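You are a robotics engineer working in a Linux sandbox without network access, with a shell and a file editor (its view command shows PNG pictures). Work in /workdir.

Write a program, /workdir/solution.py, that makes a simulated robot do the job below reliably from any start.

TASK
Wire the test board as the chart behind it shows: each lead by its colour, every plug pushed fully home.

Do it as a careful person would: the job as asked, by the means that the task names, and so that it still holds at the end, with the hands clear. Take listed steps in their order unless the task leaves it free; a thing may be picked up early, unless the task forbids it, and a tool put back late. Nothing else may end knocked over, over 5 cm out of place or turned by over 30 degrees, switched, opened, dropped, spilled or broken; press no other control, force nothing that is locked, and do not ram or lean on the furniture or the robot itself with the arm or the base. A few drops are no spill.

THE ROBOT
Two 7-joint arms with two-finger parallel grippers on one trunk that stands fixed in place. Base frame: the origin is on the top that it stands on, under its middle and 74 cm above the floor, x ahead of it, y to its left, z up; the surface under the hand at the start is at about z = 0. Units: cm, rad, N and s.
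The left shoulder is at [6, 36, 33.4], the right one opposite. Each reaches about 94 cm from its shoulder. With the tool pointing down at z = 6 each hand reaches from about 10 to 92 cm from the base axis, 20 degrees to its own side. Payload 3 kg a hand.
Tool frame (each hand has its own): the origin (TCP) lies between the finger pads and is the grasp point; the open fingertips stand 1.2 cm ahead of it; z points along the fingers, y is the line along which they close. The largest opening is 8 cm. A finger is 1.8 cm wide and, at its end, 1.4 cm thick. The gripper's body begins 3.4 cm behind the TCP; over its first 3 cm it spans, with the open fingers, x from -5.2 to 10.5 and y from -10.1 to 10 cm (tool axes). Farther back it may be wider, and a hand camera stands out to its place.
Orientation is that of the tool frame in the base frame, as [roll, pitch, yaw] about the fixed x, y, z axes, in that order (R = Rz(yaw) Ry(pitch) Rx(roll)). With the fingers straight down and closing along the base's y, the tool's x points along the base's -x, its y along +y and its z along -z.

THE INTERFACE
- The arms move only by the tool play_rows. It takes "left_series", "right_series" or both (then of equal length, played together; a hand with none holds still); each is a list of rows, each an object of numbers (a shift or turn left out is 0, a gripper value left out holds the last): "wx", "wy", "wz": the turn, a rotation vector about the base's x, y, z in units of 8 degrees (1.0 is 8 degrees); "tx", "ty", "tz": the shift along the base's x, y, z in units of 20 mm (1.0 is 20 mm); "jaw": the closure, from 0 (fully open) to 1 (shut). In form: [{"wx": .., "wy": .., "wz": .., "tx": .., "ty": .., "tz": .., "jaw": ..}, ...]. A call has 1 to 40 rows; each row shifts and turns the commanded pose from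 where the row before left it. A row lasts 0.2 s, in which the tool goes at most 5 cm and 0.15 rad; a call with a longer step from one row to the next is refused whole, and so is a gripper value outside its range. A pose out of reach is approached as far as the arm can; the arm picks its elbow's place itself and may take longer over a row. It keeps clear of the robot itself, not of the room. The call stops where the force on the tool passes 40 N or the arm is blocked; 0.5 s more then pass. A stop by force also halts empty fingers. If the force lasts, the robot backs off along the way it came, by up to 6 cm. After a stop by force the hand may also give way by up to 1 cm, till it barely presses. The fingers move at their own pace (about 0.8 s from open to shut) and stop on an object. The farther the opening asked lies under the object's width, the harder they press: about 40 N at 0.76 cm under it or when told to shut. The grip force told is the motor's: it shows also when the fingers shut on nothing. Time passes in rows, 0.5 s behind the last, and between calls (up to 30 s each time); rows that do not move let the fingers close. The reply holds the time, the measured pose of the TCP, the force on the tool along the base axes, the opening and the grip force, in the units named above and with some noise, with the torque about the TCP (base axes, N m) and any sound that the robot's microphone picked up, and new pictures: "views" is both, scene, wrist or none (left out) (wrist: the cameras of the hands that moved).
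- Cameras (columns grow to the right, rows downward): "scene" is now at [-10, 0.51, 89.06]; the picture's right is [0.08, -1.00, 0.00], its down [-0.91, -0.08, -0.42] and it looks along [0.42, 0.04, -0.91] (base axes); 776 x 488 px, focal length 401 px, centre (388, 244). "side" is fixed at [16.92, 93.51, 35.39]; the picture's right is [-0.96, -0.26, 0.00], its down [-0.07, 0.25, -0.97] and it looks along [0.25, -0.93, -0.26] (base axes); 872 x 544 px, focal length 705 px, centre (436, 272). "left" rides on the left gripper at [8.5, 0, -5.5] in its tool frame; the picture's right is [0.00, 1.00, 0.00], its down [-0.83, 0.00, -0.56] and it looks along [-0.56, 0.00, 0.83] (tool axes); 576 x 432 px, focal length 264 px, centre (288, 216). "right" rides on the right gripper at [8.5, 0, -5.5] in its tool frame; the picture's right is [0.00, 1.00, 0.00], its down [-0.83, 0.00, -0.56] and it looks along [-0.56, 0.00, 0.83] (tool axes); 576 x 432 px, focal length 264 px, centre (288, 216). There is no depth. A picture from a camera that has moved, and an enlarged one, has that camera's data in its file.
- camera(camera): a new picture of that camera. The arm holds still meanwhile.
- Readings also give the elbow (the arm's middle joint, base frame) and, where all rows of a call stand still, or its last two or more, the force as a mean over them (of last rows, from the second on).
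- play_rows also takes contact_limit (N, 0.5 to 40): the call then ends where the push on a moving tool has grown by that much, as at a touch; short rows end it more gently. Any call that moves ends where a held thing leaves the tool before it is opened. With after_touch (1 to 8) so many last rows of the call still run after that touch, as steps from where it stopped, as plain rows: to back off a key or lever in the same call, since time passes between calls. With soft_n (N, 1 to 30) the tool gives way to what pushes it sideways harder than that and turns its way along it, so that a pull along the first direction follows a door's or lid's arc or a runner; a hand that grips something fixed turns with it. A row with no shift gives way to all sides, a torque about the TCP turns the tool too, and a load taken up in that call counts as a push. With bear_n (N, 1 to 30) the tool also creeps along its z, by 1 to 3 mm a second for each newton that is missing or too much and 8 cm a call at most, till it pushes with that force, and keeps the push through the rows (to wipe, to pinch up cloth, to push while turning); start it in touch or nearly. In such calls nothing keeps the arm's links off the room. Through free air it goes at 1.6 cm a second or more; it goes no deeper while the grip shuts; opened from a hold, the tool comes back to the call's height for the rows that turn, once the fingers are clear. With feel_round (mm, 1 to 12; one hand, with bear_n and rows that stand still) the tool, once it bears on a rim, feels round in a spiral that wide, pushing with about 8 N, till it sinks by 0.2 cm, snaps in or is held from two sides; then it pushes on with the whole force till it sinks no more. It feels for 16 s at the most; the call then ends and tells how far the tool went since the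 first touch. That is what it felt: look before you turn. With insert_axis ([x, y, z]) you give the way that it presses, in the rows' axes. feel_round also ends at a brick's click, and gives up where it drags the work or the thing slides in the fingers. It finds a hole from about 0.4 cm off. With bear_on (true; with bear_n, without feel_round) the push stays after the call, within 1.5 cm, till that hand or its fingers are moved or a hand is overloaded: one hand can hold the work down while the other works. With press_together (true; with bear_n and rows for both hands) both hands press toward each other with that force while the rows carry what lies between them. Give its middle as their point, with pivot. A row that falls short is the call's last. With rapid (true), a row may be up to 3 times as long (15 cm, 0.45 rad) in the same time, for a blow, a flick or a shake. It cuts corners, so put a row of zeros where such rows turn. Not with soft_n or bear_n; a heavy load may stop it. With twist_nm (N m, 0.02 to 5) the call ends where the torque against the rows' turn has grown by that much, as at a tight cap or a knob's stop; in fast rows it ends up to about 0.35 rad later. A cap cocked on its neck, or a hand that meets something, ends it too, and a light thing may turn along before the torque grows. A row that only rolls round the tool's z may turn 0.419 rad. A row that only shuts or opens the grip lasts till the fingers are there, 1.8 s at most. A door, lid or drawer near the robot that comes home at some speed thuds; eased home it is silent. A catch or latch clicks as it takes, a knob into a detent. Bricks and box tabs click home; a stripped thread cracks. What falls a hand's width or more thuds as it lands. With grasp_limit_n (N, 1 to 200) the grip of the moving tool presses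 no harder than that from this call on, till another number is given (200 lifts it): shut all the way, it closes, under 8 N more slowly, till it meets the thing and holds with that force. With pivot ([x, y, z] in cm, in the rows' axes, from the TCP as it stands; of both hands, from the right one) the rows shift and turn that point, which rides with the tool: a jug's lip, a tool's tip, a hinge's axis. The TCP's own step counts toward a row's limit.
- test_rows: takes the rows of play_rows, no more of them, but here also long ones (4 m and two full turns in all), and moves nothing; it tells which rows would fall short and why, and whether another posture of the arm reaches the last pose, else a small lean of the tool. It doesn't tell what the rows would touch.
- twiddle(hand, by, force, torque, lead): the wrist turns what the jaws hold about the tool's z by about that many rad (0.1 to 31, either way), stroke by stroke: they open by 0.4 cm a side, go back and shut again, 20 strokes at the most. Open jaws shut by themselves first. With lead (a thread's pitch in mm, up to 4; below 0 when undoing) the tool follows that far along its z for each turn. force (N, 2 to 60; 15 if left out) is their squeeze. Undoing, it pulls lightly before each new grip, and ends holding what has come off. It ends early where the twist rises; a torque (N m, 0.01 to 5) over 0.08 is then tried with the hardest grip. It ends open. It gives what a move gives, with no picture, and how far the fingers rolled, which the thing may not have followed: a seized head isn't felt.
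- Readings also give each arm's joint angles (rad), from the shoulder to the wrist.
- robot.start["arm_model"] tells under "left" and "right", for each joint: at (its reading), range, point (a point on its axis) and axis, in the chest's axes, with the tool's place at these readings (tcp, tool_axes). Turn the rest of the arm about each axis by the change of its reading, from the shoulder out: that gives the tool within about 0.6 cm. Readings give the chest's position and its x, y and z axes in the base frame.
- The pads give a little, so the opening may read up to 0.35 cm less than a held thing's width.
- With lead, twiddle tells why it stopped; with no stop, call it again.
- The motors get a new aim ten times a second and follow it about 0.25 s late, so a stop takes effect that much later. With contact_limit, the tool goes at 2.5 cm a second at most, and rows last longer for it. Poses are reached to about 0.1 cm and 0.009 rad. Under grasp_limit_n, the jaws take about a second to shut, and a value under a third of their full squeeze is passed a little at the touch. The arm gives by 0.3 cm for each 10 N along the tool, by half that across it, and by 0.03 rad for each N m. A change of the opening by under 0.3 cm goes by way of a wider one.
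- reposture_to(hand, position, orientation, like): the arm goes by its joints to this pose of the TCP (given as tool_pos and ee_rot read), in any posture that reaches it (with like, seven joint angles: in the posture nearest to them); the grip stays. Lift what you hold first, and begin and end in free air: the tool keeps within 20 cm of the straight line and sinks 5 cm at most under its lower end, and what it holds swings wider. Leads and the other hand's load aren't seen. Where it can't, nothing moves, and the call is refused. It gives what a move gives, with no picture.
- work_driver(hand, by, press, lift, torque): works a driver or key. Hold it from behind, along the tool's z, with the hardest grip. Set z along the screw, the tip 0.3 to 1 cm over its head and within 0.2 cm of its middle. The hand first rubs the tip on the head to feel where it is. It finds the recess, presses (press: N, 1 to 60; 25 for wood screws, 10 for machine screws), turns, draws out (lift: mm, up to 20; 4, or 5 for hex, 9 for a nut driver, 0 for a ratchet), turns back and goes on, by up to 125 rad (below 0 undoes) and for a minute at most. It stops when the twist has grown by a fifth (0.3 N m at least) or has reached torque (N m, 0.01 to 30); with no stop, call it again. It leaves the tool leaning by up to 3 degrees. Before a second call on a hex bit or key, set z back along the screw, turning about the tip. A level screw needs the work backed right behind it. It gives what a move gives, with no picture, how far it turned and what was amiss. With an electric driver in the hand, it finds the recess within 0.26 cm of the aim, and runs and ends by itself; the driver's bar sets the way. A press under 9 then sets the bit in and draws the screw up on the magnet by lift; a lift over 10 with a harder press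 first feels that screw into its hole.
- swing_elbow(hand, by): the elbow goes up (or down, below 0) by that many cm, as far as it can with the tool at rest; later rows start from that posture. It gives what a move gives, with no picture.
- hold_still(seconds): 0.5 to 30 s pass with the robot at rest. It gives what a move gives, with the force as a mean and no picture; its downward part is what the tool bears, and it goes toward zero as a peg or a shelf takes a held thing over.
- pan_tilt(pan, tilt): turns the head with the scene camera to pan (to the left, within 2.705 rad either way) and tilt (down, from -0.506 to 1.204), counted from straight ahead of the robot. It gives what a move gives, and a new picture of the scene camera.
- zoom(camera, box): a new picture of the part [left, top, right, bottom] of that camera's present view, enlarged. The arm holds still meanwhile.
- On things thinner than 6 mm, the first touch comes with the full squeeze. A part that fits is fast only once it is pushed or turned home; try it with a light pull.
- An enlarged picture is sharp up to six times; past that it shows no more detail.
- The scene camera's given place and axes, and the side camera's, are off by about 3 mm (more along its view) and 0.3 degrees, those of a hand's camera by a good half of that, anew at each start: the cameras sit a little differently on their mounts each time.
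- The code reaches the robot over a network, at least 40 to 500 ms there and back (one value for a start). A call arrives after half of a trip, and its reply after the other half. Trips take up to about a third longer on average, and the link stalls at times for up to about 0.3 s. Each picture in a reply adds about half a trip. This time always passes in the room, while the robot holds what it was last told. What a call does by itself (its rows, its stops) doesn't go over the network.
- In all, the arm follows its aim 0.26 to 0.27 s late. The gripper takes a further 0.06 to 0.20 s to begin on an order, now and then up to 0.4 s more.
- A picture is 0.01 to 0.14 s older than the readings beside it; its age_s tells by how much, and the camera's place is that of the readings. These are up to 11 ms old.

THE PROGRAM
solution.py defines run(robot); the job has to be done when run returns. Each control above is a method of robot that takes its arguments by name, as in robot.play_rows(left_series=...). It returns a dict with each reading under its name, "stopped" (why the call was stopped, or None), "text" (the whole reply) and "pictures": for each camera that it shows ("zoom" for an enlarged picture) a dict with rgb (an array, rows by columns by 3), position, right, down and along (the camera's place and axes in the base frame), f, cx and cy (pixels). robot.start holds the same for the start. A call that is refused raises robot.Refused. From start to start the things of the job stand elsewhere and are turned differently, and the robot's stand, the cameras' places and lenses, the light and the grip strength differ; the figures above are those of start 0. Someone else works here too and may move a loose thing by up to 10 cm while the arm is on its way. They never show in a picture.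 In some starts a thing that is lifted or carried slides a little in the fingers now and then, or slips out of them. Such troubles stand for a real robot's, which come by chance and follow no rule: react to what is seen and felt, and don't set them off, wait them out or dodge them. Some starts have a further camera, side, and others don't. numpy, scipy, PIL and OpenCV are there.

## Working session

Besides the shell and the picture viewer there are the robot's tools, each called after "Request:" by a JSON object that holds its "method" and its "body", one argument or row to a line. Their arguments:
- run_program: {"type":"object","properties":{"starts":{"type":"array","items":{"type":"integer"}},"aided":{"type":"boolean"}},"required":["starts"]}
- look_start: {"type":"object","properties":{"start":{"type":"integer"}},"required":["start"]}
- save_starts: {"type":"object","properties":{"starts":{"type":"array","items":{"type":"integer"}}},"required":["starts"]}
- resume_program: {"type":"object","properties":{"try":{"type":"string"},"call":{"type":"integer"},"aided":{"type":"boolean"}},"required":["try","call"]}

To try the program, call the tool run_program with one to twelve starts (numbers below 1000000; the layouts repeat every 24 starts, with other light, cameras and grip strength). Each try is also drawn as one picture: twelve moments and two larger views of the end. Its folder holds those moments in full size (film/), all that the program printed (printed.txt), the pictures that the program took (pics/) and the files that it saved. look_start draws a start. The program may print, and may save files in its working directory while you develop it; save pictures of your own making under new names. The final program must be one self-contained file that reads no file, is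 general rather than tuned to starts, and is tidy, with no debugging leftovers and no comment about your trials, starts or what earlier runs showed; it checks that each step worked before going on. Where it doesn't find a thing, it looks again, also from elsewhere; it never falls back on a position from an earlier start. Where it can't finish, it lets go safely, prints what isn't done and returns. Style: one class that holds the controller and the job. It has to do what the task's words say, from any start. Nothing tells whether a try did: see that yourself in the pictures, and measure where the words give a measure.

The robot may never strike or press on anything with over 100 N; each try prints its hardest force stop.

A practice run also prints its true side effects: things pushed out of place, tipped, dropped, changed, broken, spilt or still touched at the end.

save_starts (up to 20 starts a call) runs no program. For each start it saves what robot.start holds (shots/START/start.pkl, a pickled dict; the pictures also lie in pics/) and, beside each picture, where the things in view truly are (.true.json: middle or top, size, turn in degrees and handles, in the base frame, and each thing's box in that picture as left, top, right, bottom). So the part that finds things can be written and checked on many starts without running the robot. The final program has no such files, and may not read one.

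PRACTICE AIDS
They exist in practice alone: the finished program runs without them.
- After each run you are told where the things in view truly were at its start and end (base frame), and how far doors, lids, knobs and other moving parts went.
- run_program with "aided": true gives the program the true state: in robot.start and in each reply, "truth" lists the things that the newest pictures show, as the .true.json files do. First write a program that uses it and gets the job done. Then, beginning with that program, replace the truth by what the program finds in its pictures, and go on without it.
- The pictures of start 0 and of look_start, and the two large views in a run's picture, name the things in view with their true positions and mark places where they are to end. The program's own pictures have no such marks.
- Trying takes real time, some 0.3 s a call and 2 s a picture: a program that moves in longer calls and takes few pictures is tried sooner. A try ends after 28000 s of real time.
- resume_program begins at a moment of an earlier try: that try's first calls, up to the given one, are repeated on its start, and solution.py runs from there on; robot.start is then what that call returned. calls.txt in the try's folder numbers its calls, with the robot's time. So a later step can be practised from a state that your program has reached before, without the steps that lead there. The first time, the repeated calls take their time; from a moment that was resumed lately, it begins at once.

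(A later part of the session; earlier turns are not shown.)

```bash
cd /workdir; ls; wc -l src/*; cat build.sh; cat src/10_head.py
```

```text
base.py
build.sh
exp1.py
exp2.py
exp_base.py
ids.py
kin.py
lay24.py
lg.sh
lib.py
mont.py
p1.txt
p2.txt
pics
plan_sim.py
refit.py
runs
shots
showfit.py
showmaps.py
solution.py
src
src_v1
start0
t1.py
t2.py
t3.py
v
   57 src/10_head.py
  442 src/20_vision.py
  692 src/30_job.py
   98 src/90_dev.py
 1289 total
#!/bin/sh
cd /workdir
if [ "$1" = final ]; then cat src/10_head.py src/20_vision.py src/30_job.py > solution.py
else cat src/10_head.py src/20_vision.py src/30_job.py src/90_dev.py $1 > solution.py; fi
python -c "import ast;ast.parse(open('solution.py').read());exec(open('src/10_head.py').read()+open('src/20_vision.py').read()+open('src/30_job.py').read())"
"""Wires the test board as the chart behind it shows.

The head camera reads the chart and the sockets' labels and maps the leads on the table.
The hand cameras measure the sockets and each plug, on the table and in the fingers.
Lengths are in cm, angles in rad, forces in N.
"""
from types import SimpleNamespace

import cv2
import numpy as np
from scipy.ndimage import distance_transform_edt, median_filter
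from scipy.optimize import linear_sum_assignment
from scipy.spatial.transform import Rotation

HANDS = ("left", "right")
OTHER = {"left": "right", "right": "left"}
UP = np.array([0.0, 0.0, 1.0])
TOOL_DOWN = np.diag([-1.0, 1.0, -1.0])

# Colours as (log R/G, log B/G), counted from the table's own, which cancels a camera's cast.
TINTS = {"red": (1.05, 0.04), "yellow": (0.28, -1.35), "green": (-0.77, -0.31),
         "blue": (-0.41, 0.74), "white": (0.11, 0.09)}
COLOURS = list(TINTS)

# A plug's own axes: x toward its tip, z up; the origin is the middle of its body.
BODY = np.array([1.4, 0.85, 0.75])      # half sizes
BEVEL = 0.16
BOOT_END = 2.4                          # behind the origin
TIP_LENGTH = {"square": 1.28, "round": 1.0}
CABLE = 34.6                            # from boot to boot

# The board's own axes: depth into its front, across to the left, up.
SOCKET_Z, DEVICE_TOP, KNOB_TOP, PLANK_TOP = 4.0, 7.0, 8.4, 1.0
LABEL_DEPTH, PLANK_LIP = 1.0, 0.5
OUTLINE = {"square": (1.34, 0.95), "round": (0.72, 0.72)}

# The map of the table: a view from straight above.
MAP_X, MAP_Y, MAP_SCALE = (4.0, 58.0), (-60.0, 60.0), 10

# The hand.
ROW_KEYS = ("tx", "ty", "tz", "wx", "wy", "wz")
LEAN = 0.21                             # of the fingers toward the board, so that the hand clears it
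FINGER_END, FINGER_HALF, FINGER_THICK = 1.25, 0.9, 1.42
HELD_WIDTH = (1.52, 1.72)
SHOULDER = {"left": (6.0, 36.0, 33.4), "right": (6.0, -36.0, 33.4)}
WRIST_BACK, WRIST_ASIDE = 20.7, 8.8     # from the TCP to the wrist's centre
PARK = {"left": (40.0, 62.0, 42.0), "right": (40.0, -62.0, 42.0)}
FLIGHT_Z, CARRY_Z = 12.0, 6.8
GENTLE = 3.5                            # a pull that leaves a plug in its socket

# Ways to take a plug, the plainest first: cost, skew of the hand against the plug, its lean,
# how far behind the plug's middle it grips, and how much wider than the plug it opens.
GRIPS = sorted((4 * skew ** 2 + abs(skew) + lean_cost + back_cost + slack_cost, skew, lean, back, slack)
               for skew in np.linspace(-0.6, 0.6, 9)
               for lean, lean_cost in ((LEAN, 0.0), (0.12, 0.3), (0.31, 0.2), (0.42, 0.5), (0.0, 0.1), (-0.25, 0.3))
               for back, back_cost in ((0.35, 0.0), (0.85, 0.4))
               for slack, slack_cost in ((1.5, 0.0), (0.8, 0.3)))
```

```bash
cd /workdir; cat src/20_vision.py
```

```text
# ---------------------------------------------------------------- geometry

def wrap(angle):
    return (angle + np.pi) % (2 * np.pi) - np.pi


def heading(yaw):
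    return np.stack([np.cos(yaw), np.sin(yaw), np.zeros_like(yaw)], -1)


def turned(yaw, rise=0.0, roll=0.0):
    """Axes whose x points along yaw and is raised by rise."""
    angles = np.stack(np.broadcast_arrays(roll, -np.asarray(rise), yaw), -1)
    return Rotation.from_euler("xyz", angles).as_matrix()


def tool_axes(yaw, lean=0.0):
    """Fingers down, their tips leaning along yaw, the camera trailing."""
    return turned(yaw, lean) @ TOOL_DOWN


def at_height(point, z):
    return np.array([point[0], point[1], z])


def cube(half):
    """Six points round the origin that span a ball of this radius."""
    return half * np.vstack([np.eye(3), -np.eye(3)])


def project(pic, points):
    rel = np.asarray(points, float) - pic["position"]
    depth = np.maximum(rel @ pic["along"], 1e-3)
    return np.stack([pic["cx"] + pic["f"] * (rel @ pic["right"]) / depth,
                     pic["cy"] + pic["f"] * (rel @ pic["down"]) / depth], -1)


def triangulate(pics, pixels):
    """The point nearest to the rays of these pixels, and by how much it misses them."""
    rays = np.array([pic["along"] + ((u - pic["cx"]) * pic["right"] + (v - pic["cy"]) * pic["down"]) / pic["f"]
                     for pic, (u, v) in zip(pics, pixels)])
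    across = np.array([np.eye(3) - np.outer(ray, ray) / (ray @ ray) for ray in rays])
    eyes = np.array([pic["position"] for pic in pics])
    point = np.linalg.solve(across.sum(0), np.einsum("nij,nj->i", across, eyes))
    return point, np.linalg.norm(np.einsum("nij,nj->ni", across, point - eyes), axis=1).max()


def sample(image, pixels, outside=0.0):
    """The image's values at pixel positions given as an array of rows by columns by 2."""
    pixels = (np.clip(pixels, -1e4, 1e4) - 0.5).astype(np.float32)
    return cv2.remap(image, pixels[..., 0], pixels[..., 1], cv2.INTER_LINEAR,
                     borderMode=cv2.BORDER_CONSTANT, borderValue=(outside,) * 4)


def map_pixels(points):
    points = np.asarray(points, float)
    return np.stack([MAP_Y[1] - points[..., 1], MAP_X[1] - points[..., 0]], -1) * MAP_SCALE


def map_points(z):
    xs = MAP_X[1] - (np.arange((MAP_X[1] - MAP_X[0]) * MAP_SCALE) + 0.5) / MAP_SCALE
    ys = MAP_Y[1] - (np.arange((MAP_Y[1] - MAP_Y[0]) * MAP_SCALE) + 0.5) / MAP_SCALE
    x, y = np.meshgrid(xs, ys, indexing="ij")
    return np.stack([x, y, np.full_like(x, z)], -1)


def lattice(xs, ys, z=0.0):
    """The points of a level grid, as a list."""
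    return np.array([(x, y, z) for x in xs for y in ys], float)


# ---------------------------------------------------------------- colours

def ramp(value, low, high):
    return np.clip((value - low) / (high - low), 0, 1)


def table_shade(pic):
    """The log colour of the table in front of the board."""
    spots = lattice(np.arange(20, 42, 0.7), np.arange(-34, 34, 0.7))
    colours = sample(pic["rgb"].astype(np.float32), project(pic, spots)[None], np.nan)[0]
    return np.nanmedian(np.log(colours + 4), 0)


def tints(rgb, shade):
    """Per pixel: log R/G, log B/G and log brightness, each less the table's."""
    log = np.log(np.asarray(rgb, np.float32) + 4) - shade.astype(np.float32)
    return np.stack([log[..., 0] - log[..., 1], log[..., 2] - log[..., 1], log.mean(-1)], -1)


def likeness(tint, target):
    """From 0 to 1: how well each pixel matches a colour, in any light."""
    size = np.hypot(*target)
    along = (tint[..., 0] * target[0] + tint[..., 1] * target[1]) / size
    aside = np.abs(tint[..., 0] * target[1] - tint[..., 1] * target[0]) / size
    if size < 0.2:
        match = ramp(along, 0.03, 0.09) * ramp(along, 0.34, 0.24) * ramp(aside, 0.17, 0.1)
    else:
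        match = ramp(along, 0.2 * size, 0.6 * size) * ramp(aside - 0.25 * along, 0.18, 0.08)
    return match.astype(np.float32)


def plug_view(pic, shade, colour, centre):
    """Four values a pixel: how well it may show the plug near centre, and its log colour."""
    rgb = cv2.GaussianBlur(pic["rgb"].astype(np.float32), (0, 0), 1.0)
    tint = tints(rgb, shade)
    core = sample(tint, project(pic, centre + 0.5 * (np.indices((3, 3, 3)).reshape(3, -1).T - 1))[None])[0]
    brightness = tint[..., 2] - np.percentile(core[:, 2], 70)
    if colour == "white":
        match = ramp(np.linalg.norm(tint[..., :2] - TINTS[colour], axis=-1), 0.2, 0.07) * ramp(brightness, -0.65, -0.3)
    else:
        match = likeness(tint, np.multiply(TINTS[colour], 0.7)) * ramp(brightness, -1.2, -0.7)
    return np.dstack([match, np.log(rgb + 8)]).astype(np.float32)


# ---------------------------------------------------------------- chart and labels

def lettering(rgb, corners):
    """The word inside a light quadrilateral, scaled to a standard size, and its shape."""
    corners = np.float32(corners)
    width = np.linalg.norm(corners[1] - corners[0]) / np.linalg.norm(corners[3] - corners[0])
    size = (int(60 * width), 60)
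    frame = np.float32([(0, 0), (size[0], 0), size, (0, size[1])])
    grey = cv2.warpPerspective(cv2.cvtColor(rgb, cv2.COLOR_RGB2GRAY),
                               cv2.getPerspectiveTransform(corners, frame), size)[5:-5, 4:-4]
    paper, dark = np.percentile(grey, 80), np.percentile(grey, 2)
    if paper - dark < 20:
        return None
    ink = ramp(grey.astype(np.float32), paper, dark).astype(np.float32)
    moments = cv2.moments(ramp(ink, 0.35, 0.7))
    middle = np.array([moments["m10"], moments["m01"]]) / moments["m00"] + 0.5
    spread = np.sqrt(np.array([moments["mu20"], moments["mu02"]]) / moments["m00"]) + 1e-3
    steps = np.stack(np.meshgrid(np.linspace(-2.1, 2.1, 90), np.linspace(-1.8, 1.8, 24)), -1)
    word = cv2.GaussianBlur(sample(cv2.blur(ink, (2, 2)), middle + steps * spread), (0, 0), 1.3)
    word = (word - word.mean()).ravel()
    return SimpleNamespace(ink=word / np.linalg.norm(word), shape=np.log(spread[0] / spread[1]))


def same_word(one, other):
    return float(one.ink @ other.ink) - 0.3 * max(0.0, abs(one.shape - other.shape) - 0.2)


def quadrilaterals(mask, least_area, most_area):
    """Corners, clockwise from the top left, of the four-sided patches of a mask."""
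    count, parts, stats, _ = cv2.connectedComponentsWithStats(mask.astype(np.uint8), connectivity=4)
    found = []
    for index in range(1, count):
        left, top, width, height, area = stats[index]
        inside = 0 < left < mask.shape[1] - width and 0 < top < mask.shape[0] - height
        if not inside or not 0.4 * least_area < area < most_area or width > 8 * height:
            continue
        rows, columns = np.nonzero(parts[top:top + height, left:left + width] == index)
        hull = cv2.convexHull(np.stack([columns + left, rows + top], 1).astype(np.float32))[:, 0]
        corners = hull[np.argmax(hull @ np.array([(-1, 1, 1, -1), (-1, -1, 1, 1)]), 0)]
        hull_area = cv2.contourArea(hull)
        if least_area < hull_area < min(most_area, 1.15 * cv2.contourArea(corners)):
            found.append(corners)
    return found


def read_chart(pic):
    """The chart's rows, each a colour with the two words that it joins."""
    rgb = pic["rgb"]
    grey = cv2.GaussianBlur(cv2.cvtColor(rgb, cv2.COLOR_RGB2GRAY), (0, 0), 0.6).astype(np.float32)
    paper = cv2.morphologyEx(grey, cv2.MORPH_CLOSE, np.ones((15, 15), np.uint8))
    light = (grey > 0.86 * paper) & (grey > 0.75 * np.median(grey))
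    boxes = [(box, lettering(rgb, box)) for box in quadrilaterals(light, 1100, 9000)]
    boxes = [(box, word) for box, word in boxes if word and np.ptp(box[:, 1]) > 20]
    rows = []
    for box, word in boxes:
        start, height = box[1:3].mean(0), np.ptp(box[:, 1])
        for other, other_word in boxes:
            span = other[[0, 3]].mean(0) - start
            if span[0] < 3 * height or abs(span[1]) > 0.5 * height:
                continue
            band = start + np.linspace(0.15, 0.85, 15)[None, :, None] * span + 0.5
            beside = band + (0, 0.38 * height)
            colour, blank = (np.median(np.log(sample(rgb, line)[0] + 4.0), 0) for line in (band, beside))
            tint = tints(np.exp(colour) - 4, blank)[:2] + TINTS["white"]
            name = min(TINTS, key=lambda name: np.linalg.norm(tint - TINTS[name]))
            rows.append(SimpleNamespace(colour=name, words=(word, other_word)))
    return rows


def read_labels(pic, middle):
    """The labels on the devices' tops about this point: their places and words."""
    scale = 25
    ahead, across = np.meshgrid(-np.arange(-9, 9, 1 / scale), -np.arange(-19, 19, 1 / scale), indexing="ij")
    points = np.stack([middle[0] + ahead, middle[1] + across, np.full_like(ahead, DEVICE_TOP)], -1)
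    pixels = project(pic, points)
    rgb = sample(pic["rgb"], pixels)
    white = rgb.min(2).astype(np.float32)
    light = white > 0.62 * cv2.dilate(cv2.blur(white, (5, 5)), np.ones((scale, scale), np.uint8))
    light &= white > 0.55 * np.percentile(white, 97)
    labels = []
    for box in quadrilaterals(light, 2.2 * scale ** 2, 7.5 * scale ** 2):
        column, row = np.round(box.mean(0)).astype(int)
        width, height = (np.linalg.norm(box[k] - box[0]) / scale for k in (1, 3))
        whole = 12 < pixels[row, [int(box[0, 0]), int(box[1, 0])], 0].min() and \
            pixels[row, int(box[1, 0]), 0] < pic["rgb"].shape[1] - 12
        word = lettering(rgb, box)
        if whole and word and 1.0 < height < 1.5 and 2.3 < width < 5.4:
            labels.append(SimpleNamespace(place=points[row, column], word=word))
    return labels


def find_outline(pic, centre, yaw, shape, window):
    """The pixel at the middle of a socket's bright outline near centre, and its contrast."""
    scale, half = 40, 1.0
    steps = np.arange(-round((window + half) * scale), round((window + half) * scale) + 1) / scale
    across = turned(yaw)[:, 1]
    points = centre + steps[None, :, None] * across + steps[:, None, None] * UP
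    grey = sample(np.log(pic["rgb"].mean(2, dtype=np.float32) + 10), project(pic, points), 4.0)
    offsets = np.abs(np.arange(-half * scale, half * scale + 1) / scale)
    z, y = np.meshgrid(offsets, offsets, indexing="ij")
    width, height = OUTLINE[shape]
    off_line = np.hypot(y, z) - width / 2 if shape == "round" else np.maximum(y - width / 2, z - height / 2)
    line, margin = np.exp(-(off_line / 0.06) ** 2), np.exp(-(off_line / 0.16) ** 2)
    kernel = (line / line.sum() - margin / margin.sum()).astype(np.float32)
    ridge = np.minimum(cv2.morphologyEx(grey, cv2.MORPH_TOPHAT, np.ones((11, 11), np.uint8)), 0.45)
    response = cv2.matchTemplate(ridge, kernel, cv2.TM_CCORR)
    peak = np.unravel_index(np.argmax(response), response.shape)
    near = np.maximum(response - 0.75 * response[peak], 0)
    rows, columns = np.indices(response.shape)
    near *= np.hypot(rows - peak[0], columns - peak[1]) < 6
    if near.sum() <= 0:
        return project(pic, centre), 0.0
    shift = [(near * index).sum() / near.sum() / scale - window for index in (rows, columns)]
    return project(pic, centre + shift[0] * UP + shift[1] * across), float(response[peak])


# ---------------------------------------------------------------- plugs and cables

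def colour_maps(views, shade, covered):
    """For each colour, where on the table's map it shows. A view is a picture and its rows in use."""
    points = map_points(0.7)
    tint = np.zeros(points.shape, np.float32)
    seen = np.zeros(points.shape[:2], np.float32)
    for pic, rows in views:
        pixels = project(pic, points)
        margin = np.minimum(pixels, (pic["rgb"].shape[1], rows) - pixels).min(-1)
        better = (margin > np.maximum(seen, 1.5)) & ~covered
        rgb = cv2.GaussianBlur(pic["rgb"].astype(np.float32), (0, 0), 0.6)
        tint[better], seen[better] = tints(sample(rgb, pixels), shade)[better], margin[better]
    nearest_seen = distance_transform_edt(seen[2::5, 2::5] == 0, return_distances=False, return_indices=True)
    ground = median_filter(tint[2::5, 2::5][tuple(nearest_seen)], (15, 17, 1))
    tint -= cv2.resize(ground, seen.shape[::-1])
    maps = {name: likeness(tint, target) * (seen > 0) for name, target in TINTS.items()}
    maps["white"] *= ramp(tint[..., 2], 0.05, 0.2)
    return maps


def plug_pattern():
    """Spots round a plug seen from above, weighted by whether its colour belongs there."""
    groups = [(lattice(np.linspace(-1.15, 1.15, 6), np.linspace(-0.6, 0.6, 4)), 1.0),
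              (lattice(np.linspace(-3.2, -1.7, 5), [0.0]), 0.35),
              (lattice(np.linspace(-1.2, 1.2, 5), [-1.35, 1.35]), -0.5),
              (lattice([-2.2, -2.6], [-0.8, 0.8]), -0.25),
              (lattice([2.1], [-0.8, 0.0, 0.8]), -0.1),
              (lattice([3.3, 3.8], [-0.2, 0.0, 0.2]), -0.2)]
    return (np.concatenate([spots for spots, _ in groups]),
            np.concatenate([np.full(len(spots), weight / len(spots)) for spots, weight in groups]))


def find_plugs(mask, colour):
    """The plugs in one colour's map, the clearest first."""
    thickness = cv2.distanceTransform((mask > 0.4).astype(np.uint8), cv2.DIST_L2, 5) / MAP_SCALE
    ridge = (thickness > 0.45) & (thickness > cv2.dilate(thickness, np.ones((5, 5), np.uint8)) - 0.12)
    centres = map_points(BODY[2])[ridge & (thickness < 2.0)]
    centres = centres[::1 + len(centres) // 1500]
    if not len(centres):
        return []
    spots, weights = plug_pattern()
    yaws = np.radians(np.arange(-180, 180, 4))
    scores = np.stack([sample(mask, map_pixels(centres[:, None] + spots @ turned(yaw).T)) @ weights
                       for yaw in yaws], 1)
    plugs = []
    while scores.max() > 0.62:
        best, turn = np.unravel_index(np.argmax(scores), scores.shape)
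        near = np.linalg.norm(centres - centres[best], axis=1) < 1.5
        share = np.maximum(scores - scores[best, turn] + 0.04, 0) * near[:, None]
        share *= np.abs(wrap(yaws - yaws[turn])) < 0.5
        plugs.append(SimpleNamespace(
            colour=colour, score=float(scores[best, turn]), centre=share.sum(1) @ centres / share.sum(),
            yaw=float(np.angle(share.sum(0) @ np.exp(1j * yaws)))))
        offsets = np.abs((centres - plugs[-1].centre) @ turned(plugs[-1].yaw))
        scores[near | ((offsets[:, 0] < 3.6) & (offsets[:, 1] < 1.3))] = 0
    return plugs


def trace_cable(maps, plug, length):
    """Points every half cm along a plug's cable, also under other leads, and the yaw toward the plug."""
    support = cv2.GaussianBlur(np.maximum(maps[plug.colour], 0.5 * np.max(list(maps.values()), 0)), (0, 0), 1.2)
    points, yaws = (plug.centre - 1.5 * heading(plug.yaw))[None, None], np.array([[plug.yaw]])
    scores, bends = np.zeros(1), np.linspace(-0.32, 0.32, 9)
    for _ in range(int(2 * length)):
        turns = yaws[:, -1:] + bends
        ahead = points[:, -1:] - 0.5 * heading(turns)
        totals = (scores[:, None] + sample(support, map_pixels(ahead)) - 3 * bends ** 2).ravel()
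        ranked = np.argsort(-totals)
        states = np.round(np.dstack([ahead[..., :2], turns]).reshape(-1, 3)[ranked] / 0.1)
        best = ranked[np.sort(np.unique(states, axis=0, return_index=True)[1])[:200]]
        points = np.concatenate([points[best // len(bends)], ahead.reshape(-1, 1, 3)[best]], 1)
        yaws, scores = np.c_[yaws[best // len(bends)], turns.ravel()[best]], totals[best]
    count = 2 + np.argmax(np.cumsum(sample(maps[plug.colour], map_pixels(points[:1, 1:]))[0] - 0.15))
    return points[0, :count], yaws[0, :count]


def lies_on(maps, upper, lower):
    """Whether one plug's cable crosses over another's: its colour is the one that shows there."""
    fine = [np.linspace(plug.cable[:-1], plug.cable[1:], 5, endpoint=False, axis=1).reshape(-1, 3) for plug in (upper, lower)]
    shown = [sample(maps[plug.colour], map_pixels(points)[None])[0] for plug, points in zip((upper, lower), fine)]
    close = np.linalg.norm(fine[0][:, None] - fine[1], axis=-1) < 0.15
    count, crossings = cv2.connectedComponents(close.astype(np.uint8))
    for index in range(1, count):
        over, under = (values[where].min() / (np.median(values) + 0.1)
                       for values, where in zip(shown, np.nonzero(crossings == index)))
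        if over > under:
            return True
    return False


def cable_shapes(centres, yaw, other, side):
    """How a springy cable lies from a plug at each of these centres to its other end.

    side is 1 if that plug is the lead's left one, else -1.
    """
    share = (np.arange(34) + 0.5) / 34
    bows = np.stack([np.sin(np.pi * share), np.sin(2 * np.pi * share)])
    starts, end = centres - BOOT_END * heading(yaw), other.centre - BOOT_END * heading(other.yaw)
    plain = yaw + np.pi + (wrap(other.yaw - yaw) + side * np.pi) * share
    amounts = np.zeros((len(centres), 2))
    for _ in range(12):
        steps = CABLE / len(share) * heading(plain + amounts @ bows)
        slopes = (bows @ np.cross(UP, steps))[..., :2]
        miss = (end - starts - steps.sum(1))[:, :2, None]
        change = np.linalg.solve(slopes @ slopes.transpose(0, 2, 1) + 5 * np.eye(2), slopes @ miss)[..., 0]
        amounts += np.clip(change, -0.4, 0.4)
    return starts[:, None] + np.cumsum(steps, 1) - steps / 2


def distance_map(points, filled=False):
    """For each place on the map, how far it is from this line; below zero inside a filled one."""
    drawn = np.zeros(map_points(0.0).shape[:2], np.uint8)
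    line = [np.round(map_pixels(points)).astype(np.int32)]
    cv2.fillPoly(drawn, line, 1) if filled else cv2.polylines(drawn, line, False, 1)
    return (cv2.distanceTransform(1 - drawn, cv2.DIST_L2, 5) - cv2.distanceTransform(drawn, cv2.DIST_L2, 5)) / MAP_SCALE


def nearest(distances, lines):
    """The least value of a distance map along each of these lines."""
    return sample(distances, map_pixels(lines), 50.0).min(1)


def box_edges():
    """Spots on the edges of a plug's body, short of its bevel, and each edge's direction."""
    spots, ways = [], []
    for axis, way in enumerate(np.eye(3)):
        for corner in ((0, -1, -1), (0, -1, 1), (0, 1, -1), (0, 1, 1)):
            for step in np.linspace(-1, 1, 8):
                spots.append((np.roll(corner, axis) + step * way) * (BODY - BEVEL))
                ways.append(way)
    return np.array(spots), np.array(ways)


def outline_match(pic, view, centres, axes, margin):
    """For each pose of a plug's body: how well its outline parts the plug from the rest."""
    spots, ways = box_edges()
    eye = np.einsum("nji,nj->ni", axes, pic["position"] - centres)
    normals = np.cross(ways, eye[:, None] - spots)
    normals /= np.linalg.norm(normals, axis=-1, keepdims=True)
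    outward = np.sign(spots) * (1 - ways)
    normals *= np.sign((normals * outward).sum(-1, keepdims=True))
    on_rim = ramp((normals * outward + ways).min(-1), -0.06, 0.0)
    inside, outside = (
        sample(view, project(pic, centres[:, None] + (spots + reach * normals) @ axes.transpose(0, 2, 1)))
        for reach in (BEVEL - margin, BEVEL + margin))
    step = np.tanh(np.linalg.norm((inside - outside)[..., 1:], axis=-1) / 0.5)
    parting = inside[..., 0] - outside[..., 0] + step * ramp(inside[..., 0], -0.2, 0.5)
    return 0.5 * (parting * on_rim).sum(1) / np.maximum(on_rim.sum(1), 1)


def fit_plug(pic, shade, colour, poses, spread):
    """The pose of a plug's body that best fits the picture, with its score from 0 to 1.

    poses turns rows of parameters into centres and axes; zero is the pose that is expected,
    and spread tells how far from it each parameter is likely to be.
    """
    random = np.random.default_rng(0)
    mean, scatter = np.zeros(len(spread)), np.eye(len(spread))
    expected = poses(mean[None])[0][0]
    view = plug_view(pic, shade, colour, expected)
    scale = pic["f"] / np.linalg.norm(expected - pic["position"])
    for margin in (0.3, 0.22, 0.16, 0.12, 0.09, 0.07, 0.05, 0.05, 0.05):
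        trials = random.multivariate_normal(mean, scatter, 600)
        blurred = cv2.GaussianBlur(view, (0, 0), 0.5 * margin * scale)
        scores = outline_match(pic, blurred, *poses(trials * spread), margin)
        best = trials[np.argsort(scores - 0.015 * np.log1p(trials ** 2).sum(1))[-45:]]
        mean, scatter = best.mean(0), 1.6 * np.cov(best.T) + 1e-5 * np.eye(len(spread))
    centres, axes = poses(mean[None] * spread)
    score = outline_match(pic, view, centres, axes, 0.08)[0]
    return SimpleNamespace(centre=centres[0], axes=axes[0], values=mean * spread, score=float(score))


# ---------------------------------------------------------------- the hand

def hand_points(opening):
    """Points on the underside of the gripper and its camera, in the tool's frame."""
    fingers = opening / 2 + np.array([0.0, 0.7, FINGER_THICK])
    return np.concatenate([
        lattice((-FINGER_HALF, 0.0, FINGER_HALF), np.r_[fingers, -fingers], FINGER_END),
        lattice((-1.1, 0.0, 1.1), np.linspace(-1, 1, 11) * (opening / 2 + 2.4), -2.2),
        lattice((-1.8, 0.0, 1.8), np.linspace(-10.1, 10.1, 21), -3.4),
        lattice((-2.6, 2.6), np.linspace(-10.1, 10.1, 21), -6.5),
        lattice((-5.3, -3.8, -2.3), (-1.7, 0.0, 1.7), -4.3),
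        lattice((6.0, 8.0, 9.6), (-2.2, 0.0, 2.2), -5.0),
        lattice((10.9,), (-2.2, 0.0, 2.2), -6.9)])


def strain(hand, position, axes):
    """How far a pose takes an arm beyond its easy range: folded up, stretched out or at the other arm."""
    wrist = position - WRIST_BACK * axes[:, 2]
    own, other = (wrist - SHOULDER[side] for side in (hand, OTHER[hand]))
    reach = np.hypot(np.linalg.norm(own[..., :2], axis=-1) - WRIST_ASIDE, own[..., 2])
    return (1.2 * ramp(reach, 30.0, 22.0) + 8 * ramp(reach, 23.0, 19.0) + 1.2 * ramp(reach, 66.0, 71.0)
            + 8 * ramp(reach, 71.0, 75.0) + 8 * ramp(np.linalg.norm(other[..., :2], axis=-1), 20.0, 16.0))


def finger_prints(opening):
    """The ground that the fingers stand on and sweep as they close, x along their lean."""
    across = np.arange(0.8, opening / 2 + FINGER_THICK + 0.3, 0.2)
    return lattice(np.linspace(-1.0, 1.4, 11), np.r_[across, -across])


def grip_pose(plug, grip):
    """Completes a grip with the tool's pose and opening for a plug that lies there."""
    grip.axes = tool_axes(plug.yaw + grip.skew, grip.lean)
    height = grip.clear + FINGER_END * np.cos(grip.lean) + FINGER_HALF * np.sin(grip.lean)
    grip.position = at_height(plug.centre - grip.back * heading(plug.yaw + grip.skew), height)
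    grip.opening = 2 * (BODY[1] + FINGER_HALF * abs(np.sin(grip.skew))) / np.cos(grip.skew) + grip.slack
    return grip
```

```bash
cd /workdir; sed -n 1,400p src/30_job.py
```

```text
# ---------------------------------------------------------------- the job

class Wiring:
    """The controller and the job. A step that fails raises RuntimeError and is tried anew."""

    def __init__(self, robot):
        self.robot, self.state = robot, robot.start
        self.postures, self.shades, self.mounts = {}, {}, {}
        for hand in HANDS:
            pic, (position, axes) = robot.start["pictures"][hand], self.pose(hand)
            self.mounts[hand] = dict(pic, position=(pic["position"] - position) @ axes,
                                     **{key: pic[key] @ axes for key in ("right", "down", "along")})
        self.scene, self.scene_shift = None, np.zeros(3)
        self.origin, self.yaw, self.span = None, 0.0, None
        self.sockets, self.zones, self.maps, self.plugs = [], {}, {}, []
        self.misses, self.shifted, self.doubtful = [], [], False

    # ------------------------------------------------------------ moving

    def pose(self, hand):
        return (np.array(self.state[f"{hand}_tool_pos"]),
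                Rotation.from_euler("xyz", self.state[f"{hand}_ee_rot"]).as_matrix())

    def rows(self, hand, waypoints, step, angle=0.13):
        """Rows that lead from the hand's pose through these poses in straight lines."""
        rows, (position, axes) = [], self.pose(hand)
        for target, target_axes in waypoints:
            shift, turn = target - position, Rotation.from_matrix(target_axes @ axes.T).as_rotvec()
            count = int(max(np.linalg.norm(shift) / step, np.linalg.norm(turn) / angle)) + 1
            rows += [dict(zip(ROW_KEYS, (np.r_[shift / 2, np.degrees(turn) / 8] / count).tolist()))] * count
            position, axes = target, target_axes
        return rows

    def play(self, hand, rows, **options):
        self.state = self.robot.play_rows(**{f"{hand}_series": rows}, **options)
        self.doubtful |= "pop" in self.state.get("heard", "")
        return self.state["stopped"]

    def move(self, hand, *waypoints, step=4.0, opening=None, **options):
        """Goes through the poses, and tells whether the hand got to the last."""
        rows = self.rows(hand, waypoints, step) + [{"tx": 0.0}]
        if opening:
            rows[0] = dict(rows[0], jaw=1 - opening / 8)
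        for first in range(0, len(rows), 40):
            if self.play(hand, rows[first:first + 40], **options):
                return False
        return np.linalg.norm(self.pose(hand)[0] - waypoints[-1][0]) < 0.8

    def flight(self, start, end):
        """A way between two poses that stays above the board."""
        return [(at_height(position, max(position[2], FLIGHT_Z)), axes) for position, axes in (start, end)] + [end]

    def fly(self, hand, position, axes, opening=None):
        if not self.move(hand, *self.flight(self.pose(hand), (position, axes)), opening=opening):
            raise RuntimeError(f"the {hand} hand fell short of its aim")

    def reaches(self, hand, *waypoints):
        rows = self.rows(hand, waypoints, np.inf, np.inf)
        return "fall short" not in self.robot.test_rows(**{f"{hand}_series": rows})["text"]

    def set_opening(self, hand, opening):
        self.play(hand, [{"jaw": 1 - opening / 8}])
        return self.state[f"{hand}_width"]

    def holds_plug(self, hand):
        return self.state[f"{hand}_width"] > 1.0 and self.state[f"{hand}_grip_force"] > 10

    def park(self, hand):
        """Takes the hand out of the way of the head camera and the other arm, always in one posture."""
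        place, axes = np.array(PARK[hand]), tool_axes(0.0)
        here, present = self.pose(hand)
        if np.linalg.norm(here - place) > 2:
            self.move(hand, (at_height(here, max(here[2], FLIGHT_Z)), present),
                      ((40.0, here[1], max(here[2], 30.0)), axes), (place, axes))
        joints = self.state[f"{hand}_joint angles"]
        posture = self.postures.setdefault(hand, joints)
        if np.abs(np.subtract(joints, posture)).max() > 0.5:
            self.state = self.robot.reposture_to(hand=hand, position=place.tolist(),
                                                 orientation=[np.pi, 0.0, np.pi], like=list(posture))

    # ------------------------------------------------------------ looking

    def zoom(self, camera, points):
        """An enlarged picture that just holds these points."""
        view, shift = self.scene, self.scene_shift
        if camera in HANDS:
            mount, (position, axes), shift = self.mounts[camera], self.pose(camera), np.zeros(3)
            view = dict(mount, position=position + axes @ mount["position"],
                        **{key: axes @ mount[key] for key in ("right", "down", "along")})
        size, pixels = np.array(view["rgb"].shape[1::-1]), project(view, points - shift)
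        half = size / 2 * np.clip((np.ptp(pixels, axis=0) / size).max(), 1 / 6, 1)
        middle = np.clip((pixels.min(0) + pixels.max(0)) / 2, half, size - half)
        box = np.clip([middle - half, middle + half], 0, size).ravel().tolist()
        pic = self.robot.zoom(camera=camera, box=box)["pictures"]["zoom"]
        return dict(pic, position=pic["position"] + shift)

    def from_board(self, points):
        """Depth behind the board's front, distance to the left and height."""
        return (points - self.origin) @ turned(self.yaw)

    def at_board(self, place, depth=0.0, across=0.0, up=0.0):
        return place + turned(self.yaw) @ (depth, across, up)

    def read_task(self):
        """Finds the sockets by their labels, and in the chart the colour that belongs to each."""
        for pan, tilt in ((0.0, 1.05), (0.12, 0.95), (-0.12, 1.12), (0.0, 1.0)):
            self.state = self.robot.pan_tilt(pan=pan, tilt=tilt)
            self.scene = self.state["pictures"]["scene"]
            self.shades["scene"] = table_shade(self.scene)
            labels = self.find_labels(20 * pan)
            if len(labels) < 2:
                continue
            middle = np.mean([labels[0].place, labels[-1].place], 0) * (1, 1, 0)
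            rows = read_chart(self.zoom("scene", middle + lattice((8, 26), (-29, 29), 14.0)))
            if len(rows) != len(TINTS) or {row.colour for row in rows} != set(TINTS):
                continue
            matches = np.array([[same_word(word, label.word) for label in labels]
                                for row in rows for word in row.words])
            words, chosen = linear_sum_assignment(-matches)
            if len(words) == len(matches) and matches[words, chosen].min() > 0.35:
                self.lay_out([(rows[word // 2].colour, labels[label].place)
                              for word, label in zip(words, chosen)])
                return
        raise RuntimeError("the chart could not be matched with the board's labels")

    def find_labels(self, offset):
        """The row of labels on top of the devices, from left to right."""
        labels = []
        for y in np.array([37.5, 12.5, -12.5, -37.5]) + offset:
            middle = np.array([46.0, y, 0.0])
            pic = self.zoom("scene", middle + lattice((-9, 9), (-17, 17), DEVICE_TOP))
            labels += [label for label in read_labels(pic, middle)
                       if all(np.linalg.norm(label.place - known.place) > 1.5 for known in labels)]
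        row_x = np.median([label.place[0] for label in labels] or [0])
        return sorted((label for label in labels if abs(label.place[0] - row_x) < 3),
                      key=lambda label: -label.place[1])

    def lay_out(self, labelled):
        """Sets up the board's frame and its sockets from the places of their labels."""
        places = np.array([place for _, place in labelled])
        self.yaw = -np.arctan(np.polyfit(places[:, 1], places[:, 0], 1)[0])
        self.origin = at_height(self.at_board(places.mean(0), -LABEL_DEPTH), 0.0)
        across = self.from_board(places)[:, 1]
        self.span = (across.min() - 5.0, across.max() + 6.0)
        self.sockets = [SimpleNamespace(colour=colour, across=y, shape=None, seen={}, wired_by=None, home=False)
                        for (colour, _), y in zip(labelled, across)]
        self.sockets.sort(key=lambda socket: -socket.across)

    def place_of(self, socket):
        return self.at_board(self.origin, 0.0, socket.across, SOCKET_Z)

    def align_cameras(self):
        """Corrects the head camera's place by a socket that a hand's camera has measured."""
        socket = min(self.sockets, key=lambda socket: abs(socket.across))
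        hand = HANDS[int(self.place_of(socket)[1] > 0)]
        self.scene_shift = at_height(self.measure(hand, socket) - self.place_of(socket), 0.0)
        self.origin = self.origin + self.scene_shift
        for colour in COLOURS:
            left, right = (self.plug_in(socket) for socket in self.sockets if socket.colour == colour)
            loop = cable_shapes(left.centre[None], self.yaw, right, 1)[0]
            self.zones[colour] = distance_map([self.at_board(left.centre, 4), *loop, self.at_board(right.centre, 4)], True)

    def plug_in(self, socket):
        return SimpleNamespace(colour=socket.colour, centre=self.at_board(self.place_of(socket), -BODY[0]), yaw=self.yaw)

    def on_map(self, points):
        """Where points above the table show on the head camera's map."""
        eye = self.scene["position"]
        return eye + (points - eye) * (eye[2] - 0.7) / (eye[2] - points[..., 2:])

    def measure(self, hand, socket):
        """Where a socket's mouth is, as this hand's camera sees it from two sides."""
        guess, axes = self.place_of(socket), tool_axes(self.yaw, LEAN)
        for height, side in ((5.0, 4.0), (4.0, 2.5), (6.5, 3.0)):
            if hand in socket.seen:
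                break
            pics = []
            for across in (side, -side):
                position = self.at_board(guess, -4.5, across, height)
                if pics:
                    self.move(hand, (position, axes))
                else:
                    self.fly(hand, position, axes, opening=8.0)
                pics.append(self.zoom(hand, guess + cube(2.6)))
            sights = {shape: [find_outline(pic, guess, self.yaw, shape, 1.4) for pic in pics]
                      for shape in OUTLINE}
            shape = max(sights, key=lambda shape: min(contrast for _, contrast in sights[shape]))
            place, miss = triangulate(pics, [pixel for pixel, _ in sights[shape]])
            if miss < 0.08 and (np.abs(place - guess) < (1.6, 1.4, 0.6)).all():
                socket.seen[hand], socket.shape = place, shape
        if hand not in socket.seen:
            raise RuntimeError(f"a socket for the {socket.colour} lead was not found")
        return socket.seen[hand]

    def open_sockets(self, colour):
        return [socket for socket in self.sockets if socket.colour == colour and not socket.wired_by]

    def survey(self):
        """Maps the cables and the loose plugs from the head camera."""
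        for hand in HANDS:
            self.park(hand)
        pics = [self.zoom("scene", lattice((10, 52), (-3 * side, 60 * side))) for side in (1, -1)]
        self.read_table([(pic, pic["rgb"].shape[0]) for pic in pics], self.shades["scene"])

    def read_table(self, views, shade):
        """Finds the loose plugs, the socket that each is meant for, and the leads that lie on its cable."""
        depth, across, _ = np.moveaxis(self.from_board(map_points(0.0)), -1, 0)
        covered = (depth > -PLANK_LIP) & (across > self.span[0] - 0.5) & (across < self.span[1] + 0.5)
        self.maps, self.plugs = colour_maps(views, shade, covered), []
        wired = [self.plug_in(socket) for socket in self.sockets if socket.wired_by]
        for plug in wired:
            plug.centre = self.on_map(plug.centre)
        for colour, mask in self.maps.items():
            found = [plug for plug in find_plugs(mask, colour) if all(
                other.colour != colour or np.linalg.norm(plug.centre - other.centre) > 3 for other in wired)]
            wanted = len(self.open_sockets(colour))
            self.doubtful |= wanted < min(2, sum(plug.score > 1.1 for plug in found))
            self.plugs += self.pair_off(found[:wanted], [socket for socket in self.sockets if socket.colour == colour])
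        for plug in self.plugs + wired:
            plug.cable, plug.yaws = trace_cable(self.maps, plug, 21.0)
        for plug in self.plugs:
            plug.distances = distance_map([plug.centre + 2.6 * heading(plug.yaw), *plug.cable])
            plug.covers = {other.colour for other in self.plugs + wired
                           if other.colour != plug.colour and lies_on(self.maps, other, plug)}

    def pair_off(self, plugs, sockets):
        """Gives a lead's loose plugs the sockets that keep it from crossing itself, and each its partner."""
        if len(plugs) == 2:
            leftward = np.cross(UP, heading(plugs[0].yaw) + heading(plugs[1].yaw))
            plugs.sort(key=lambda plug: -plug.centre @ leftward)
            ends = list(plugs)
        else:
            ends = [self.plug_in(socket) if socket.wired_by else None for socket in sockets]
            for plug in plugs:
                ends[min((0, 1), key=lambda end: (bool(ends[end]), np.linalg.norm(self.place_of(sockets[end]) - plug.centre)))] = plug
        for plug in plugs:
            end = int(plug is ends[1])
            plug.socket, plug.side, plug.partner = sockets[end], 1 - 2 * end, ends[1 - end]
        return plugs

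    def search(self):
        """Maps the table anew from the hands' cameras, for plugs that the head camera missed."""
        views = []
        for hand, y in (("left", -26.0), ("left", 0.0), ("right", 26.0)):
            self.park(OTHER[hand])
            self.fly(hand, np.array([31.0, y, 25.0]), tool_axes(0.0), opening=8.0)
            views.append((self.robot.camera(camera=hand)["pictures"][hand], 280))
        self.park("right")
        self.read_table(views, table_shade(views[1][0]))

    def refine(self, hand, plug):
        """Corrects a lying plug's place by the camera of the hand above it."""
        lift = np.mean([socket.seen[hand][2] - SOCKET_Z for socket in self.sockets if hand in socket.seen] or [0])
        pic = self.zoom(hand, plug.centre + cube(3.5))
        self.shades[hand] = np.median(np.log(pic["rgb"][::4, ::4].reshape(-1, 3) + 4.0), 0)

        def poses(values):
            return plug.centre + lift * UP + values[:, :2] @ np.eye(3)[:2], turned(plug.yaw + values[:, 2])

        fit = fit_plug(pic, self.shades[hand], plug.colour, poses, (0.5, 0.5, 0.08))
        if fit.score < 0.4 or np.linalg.norm(fit.values[:2]) > 1.6:
            raise RuntimeError(f"the {plug.colour} plug is no longer where it was")
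        return SimpleNamespace(colour=plug.colour, centre=fit.centre, yaw=plug.yaw + fit.values[2])

    def find_in_hand(self, hand, colour, held):
        """The held plug's centre and axes in the tool's frame, starting from what was last known."""
        position, axes = self.pose(hand)
        centre, plug_axes = position + axes @ held.centre, axes @ held.axes
        pic = self.zoom(hand, centre + cube(2.0))

        def poses(values):
            return centre + values[:, :3] @ plug_axes.T, plug_axes @ turned(0.0, values[:, 3])

        fit = fit_plug(pic, self.shades[hand], colour, poses, (0.2, 0.2, 0.2, 0.07))
        if fit.score < 0.4:
            raise RuntimeError(f"the {colour} plug was not seen clearly in the fingers")
        return SimpleNamespace(centre=(fit.centre - position) @ axes, axes=axes.T @ fit.axes)

    def gap_at(self, socket):
        """How far the plug in this socket stands out of it; None if it isn't there."""
        hand = socket.wired_by
        home = self.at_board(socket.seen[hand], -BODY[0])
        self.fly(hand, self.at_board(home, -2.0, 0.0, 7.0), tool_axes(self.yaw, LEAN), opening=8.0)
        pic = self.zoom(hand, home + cube(2.6))

        def poses(values):
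            return home + values @ turned(self.yaw).T, turned(np.full(len(values), self.yaw))

        fit = fit_plug(pic, self.shades[hand], socket.colour, poses, (0.5, 0.08, 0.01))
        return -fit.values[0] if fit.score > 0.4 else None

    # ------------------------------------------------------------ planning

    def headroom(self, points):
        """The least height of these points over the table, the board and the plugs in it."""
        depth, across, height = self.from_board(points).T
        beside = (across < self.span[0] - 0.5) | (across > self.span[1] + 0.5)
        floor = np.select([beside, depth > 1.2, depth > -0.4, depth > -PLANK_LIP - 0.3],
                          [0.0, KNOB_TOP + 0.3, DEVICE_TOP + 0.2, PLANK_TOP + 0.2], 0.0)
        for socket in self.sockets:
            if socket.wired_by:
                over = (np.abs(across - socket.across) < BODY[1] + 0.4) & (depth > -BODY[0] - BOOT_END - 0.5)
                floor = np.where(over, np.maximum(floor, SOCKET_Z + BODY[2] + 0.2), floor)
        return (height - floor).min()

    def plugs_under(self, spots, but):
        """Whether any loose plug but this one lies under these spots."""
        for plug in self.plugs:
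            along, across, _ = ((spots - plug.centre) @ turned(plug.yaw)).T
            half = np.where(np.abs(along) < BODY[0] + 0.1, BODY[1], np.where(along > 0, 0.6, 0.35))
            if plug is not but and ((np.abs(along) < 2.8) & (np.abs(across) < half + 0.1)).any():
                return True
        return False

    def cables_under(self, spots):
        """The share of these spots with a cable on the table, and with one that hangs from a socket."""
        lying = sample(sum(self.maps.values()), map_pixels(spots)[None]).mean()
        heights = np.interp(self.from_board(spots)[:, 0], (-14, -6), (0.7, SOCKET_Z))
        shown = map_pixels(self.on_map(np.c_[spots[:, :2], heights]))[None]
        colours = {socket.colour for socket in self.sockets if socket.wired_by}
        return lying, sum((sample(self.maps[colour], shown) * (heights > 1)).mean() for colour in colours)

    def grip_on(self, hand, plug, least_lean):
        """The least awkward way for this hand to take a plug; None if it has no room."""
        best = None
        for cost, skew, lean, back, slack in GRIPS:
            if best and cost >= best.cost:
                break
            grip = grip_pose(plug, SimpleNamespace(hand=hand, skew=skew, lean=lean, back=back, slack=slack, clear=0.13))
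            cost += strain(hand, grip.position, grip.axes)
            if lean < least_lean or best and cost >= best.cost:
                continue
            spots = at_height(grip.position, 0.0) + finger_prints(grip.opening) @ turned(plug.yaw + skew).T
            spots = spots[np.abs((spots - plug.centre) @ turned(plug.yaw))[:, 1] > BODY[1] + 0.3]
            if self.headroom(grip.position + hand_points(grip.opening) @ grip.axes.T) < 0 or self.plugs_under(spots, plug):
                continue
            lying, hanging = self.cables_under(spots)
            grip.cost = cost + 0.5 * (lying > 0.01) + 2 * lying + 40 * hanging
            grip.clear = 0.55 if lying > 0.01 else 0.13
            if not best or grip.cost < best.cost:
                best = grip
        return best and grip_pose(plug, best)

    def intrusions(self, centres, yaw, cables):
        """For each lead: how much its loop, once wired, lies on a plug at these centres or on its cable."""
        ends = centres[:, None] + np.outer((-BOOT_END, 2.6), heading(yaw))
        return np.stack([np.maximum(
            ramp(np.minimum(nearest(zone, centres[:, None]) - 1.8, nearest(zone, ends)), 1.6, 0.2),
            0.8 * ramp(nearest(zone, cables), 0.5, -1.5)) for zone in self.zones.values()], -1)

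    def hindrances(self, inside, under):
        """What wiring each lead next would cost in tangles, with a share for those left for later.

        inside and under tell, by plug and lead: the plug is in that lead's loop, and under its cable.
        """
        own = np.array([[plug.colour == colour for colour in COLOURS] for plug in self.plugs])
        inside, under = inside * ~own, under * own.any(0)
        trapped = (inside * (1 + 0.7 * under.max(-1, keepdims=True))).sum(-2)
        pinned = (under[..., None, :] * own[..., None]).max(-3).sum(-1)
        later = 0.3 * (inside + under).sum((-2, -1)) + 3 * (inside * ~own.any(0)).sum((-2, -1))
        return 3 * (trapped + 0.8 * pinned) + later[..., None]

    def upset(self, plug):
        """How much wiring this plug next would upset its partner, or keep a half wired lead waiting."""
        if len(self.open_sockets(plug.colour)) == 1:
            return -8.0
        if not plug.partner:
            return 4.0
        way = self.from_board(self.place_of(plug.socket)) - self.from_board(plug.partner.centre)
        return 8 * ramp(plug.side * way[1], 4.0, -1.0) + 0.08 * max(0.0, np.linalg.norm(way) - 22)

    def handicap(self, plug, kind, hand):
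        """What has failed at this plug's place counts against trying the same again."""
        return sum(1.5 * (miss.kind == kind) + 2.5 * (miss.kind == kind and miss.hand == hand)
                   for miss in self.misses if np.linalg.norm(plug.centre - miss.plug.centre) < 3)

    def wirings(self, plug):
        for hand in HANDS:
            grip = self.grip_on(hand, plug, 0.1)
            if grip:
                end = self.at_board(self.place_of(plug.socket), -3.0, 0.0, 0.8), tool_axes(self.yaw, grip.lean)
                cost = grip.cost + strain(hand, *end) + self.upset(plug) + self.handicap(plug, self.wire, hand)
                yield SimpleNamespace(kind=self.wire, plug=plug, hand=hand, grip=grip, end=end, cost=cost)

    def shifts(self, plug, inside, under, efforts):
        """The best places to lay a plug aside, judged by what the next wiring would then cost."""
        spots = self.origin + lattice(np.arange(-26, -7.5, 1.5), np.arange(self.span[0] - 14, self.span[1] + 14, 1.5),
                                      BODY[2]) @ turned(self.yaw).T
        cables = cable_shapes(spots, self.yaw, plug.partner, plug.side)
        lines = np.concatenate([spots[:, None] + np.outer(np.arange(-2, 3), heading(self.yaw)), cables], 1)
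        inside, under = (np.repeat(table[None], len(spots), 0) for table in (inside, under))
        costs = 1 + 0.03 * np.linalg.norm(spots - plug.centre, axis=1) + 0.4 * self.shifted.count(plug.colour) ** 2 / 2
        for index, other in enumerate(self.plugs):
            if other is plug:
                inside[:, index] = self.intrusions(spots, self.yaw, cables[:, :17])
                continue
            costs += 6 * ramp(np.linalg.norm((spots - other.centre) @ turned(self.yaw) / (1.4, 1, 1), axis=1), 5.5, 3.5)
            if other is plug.partner:
```

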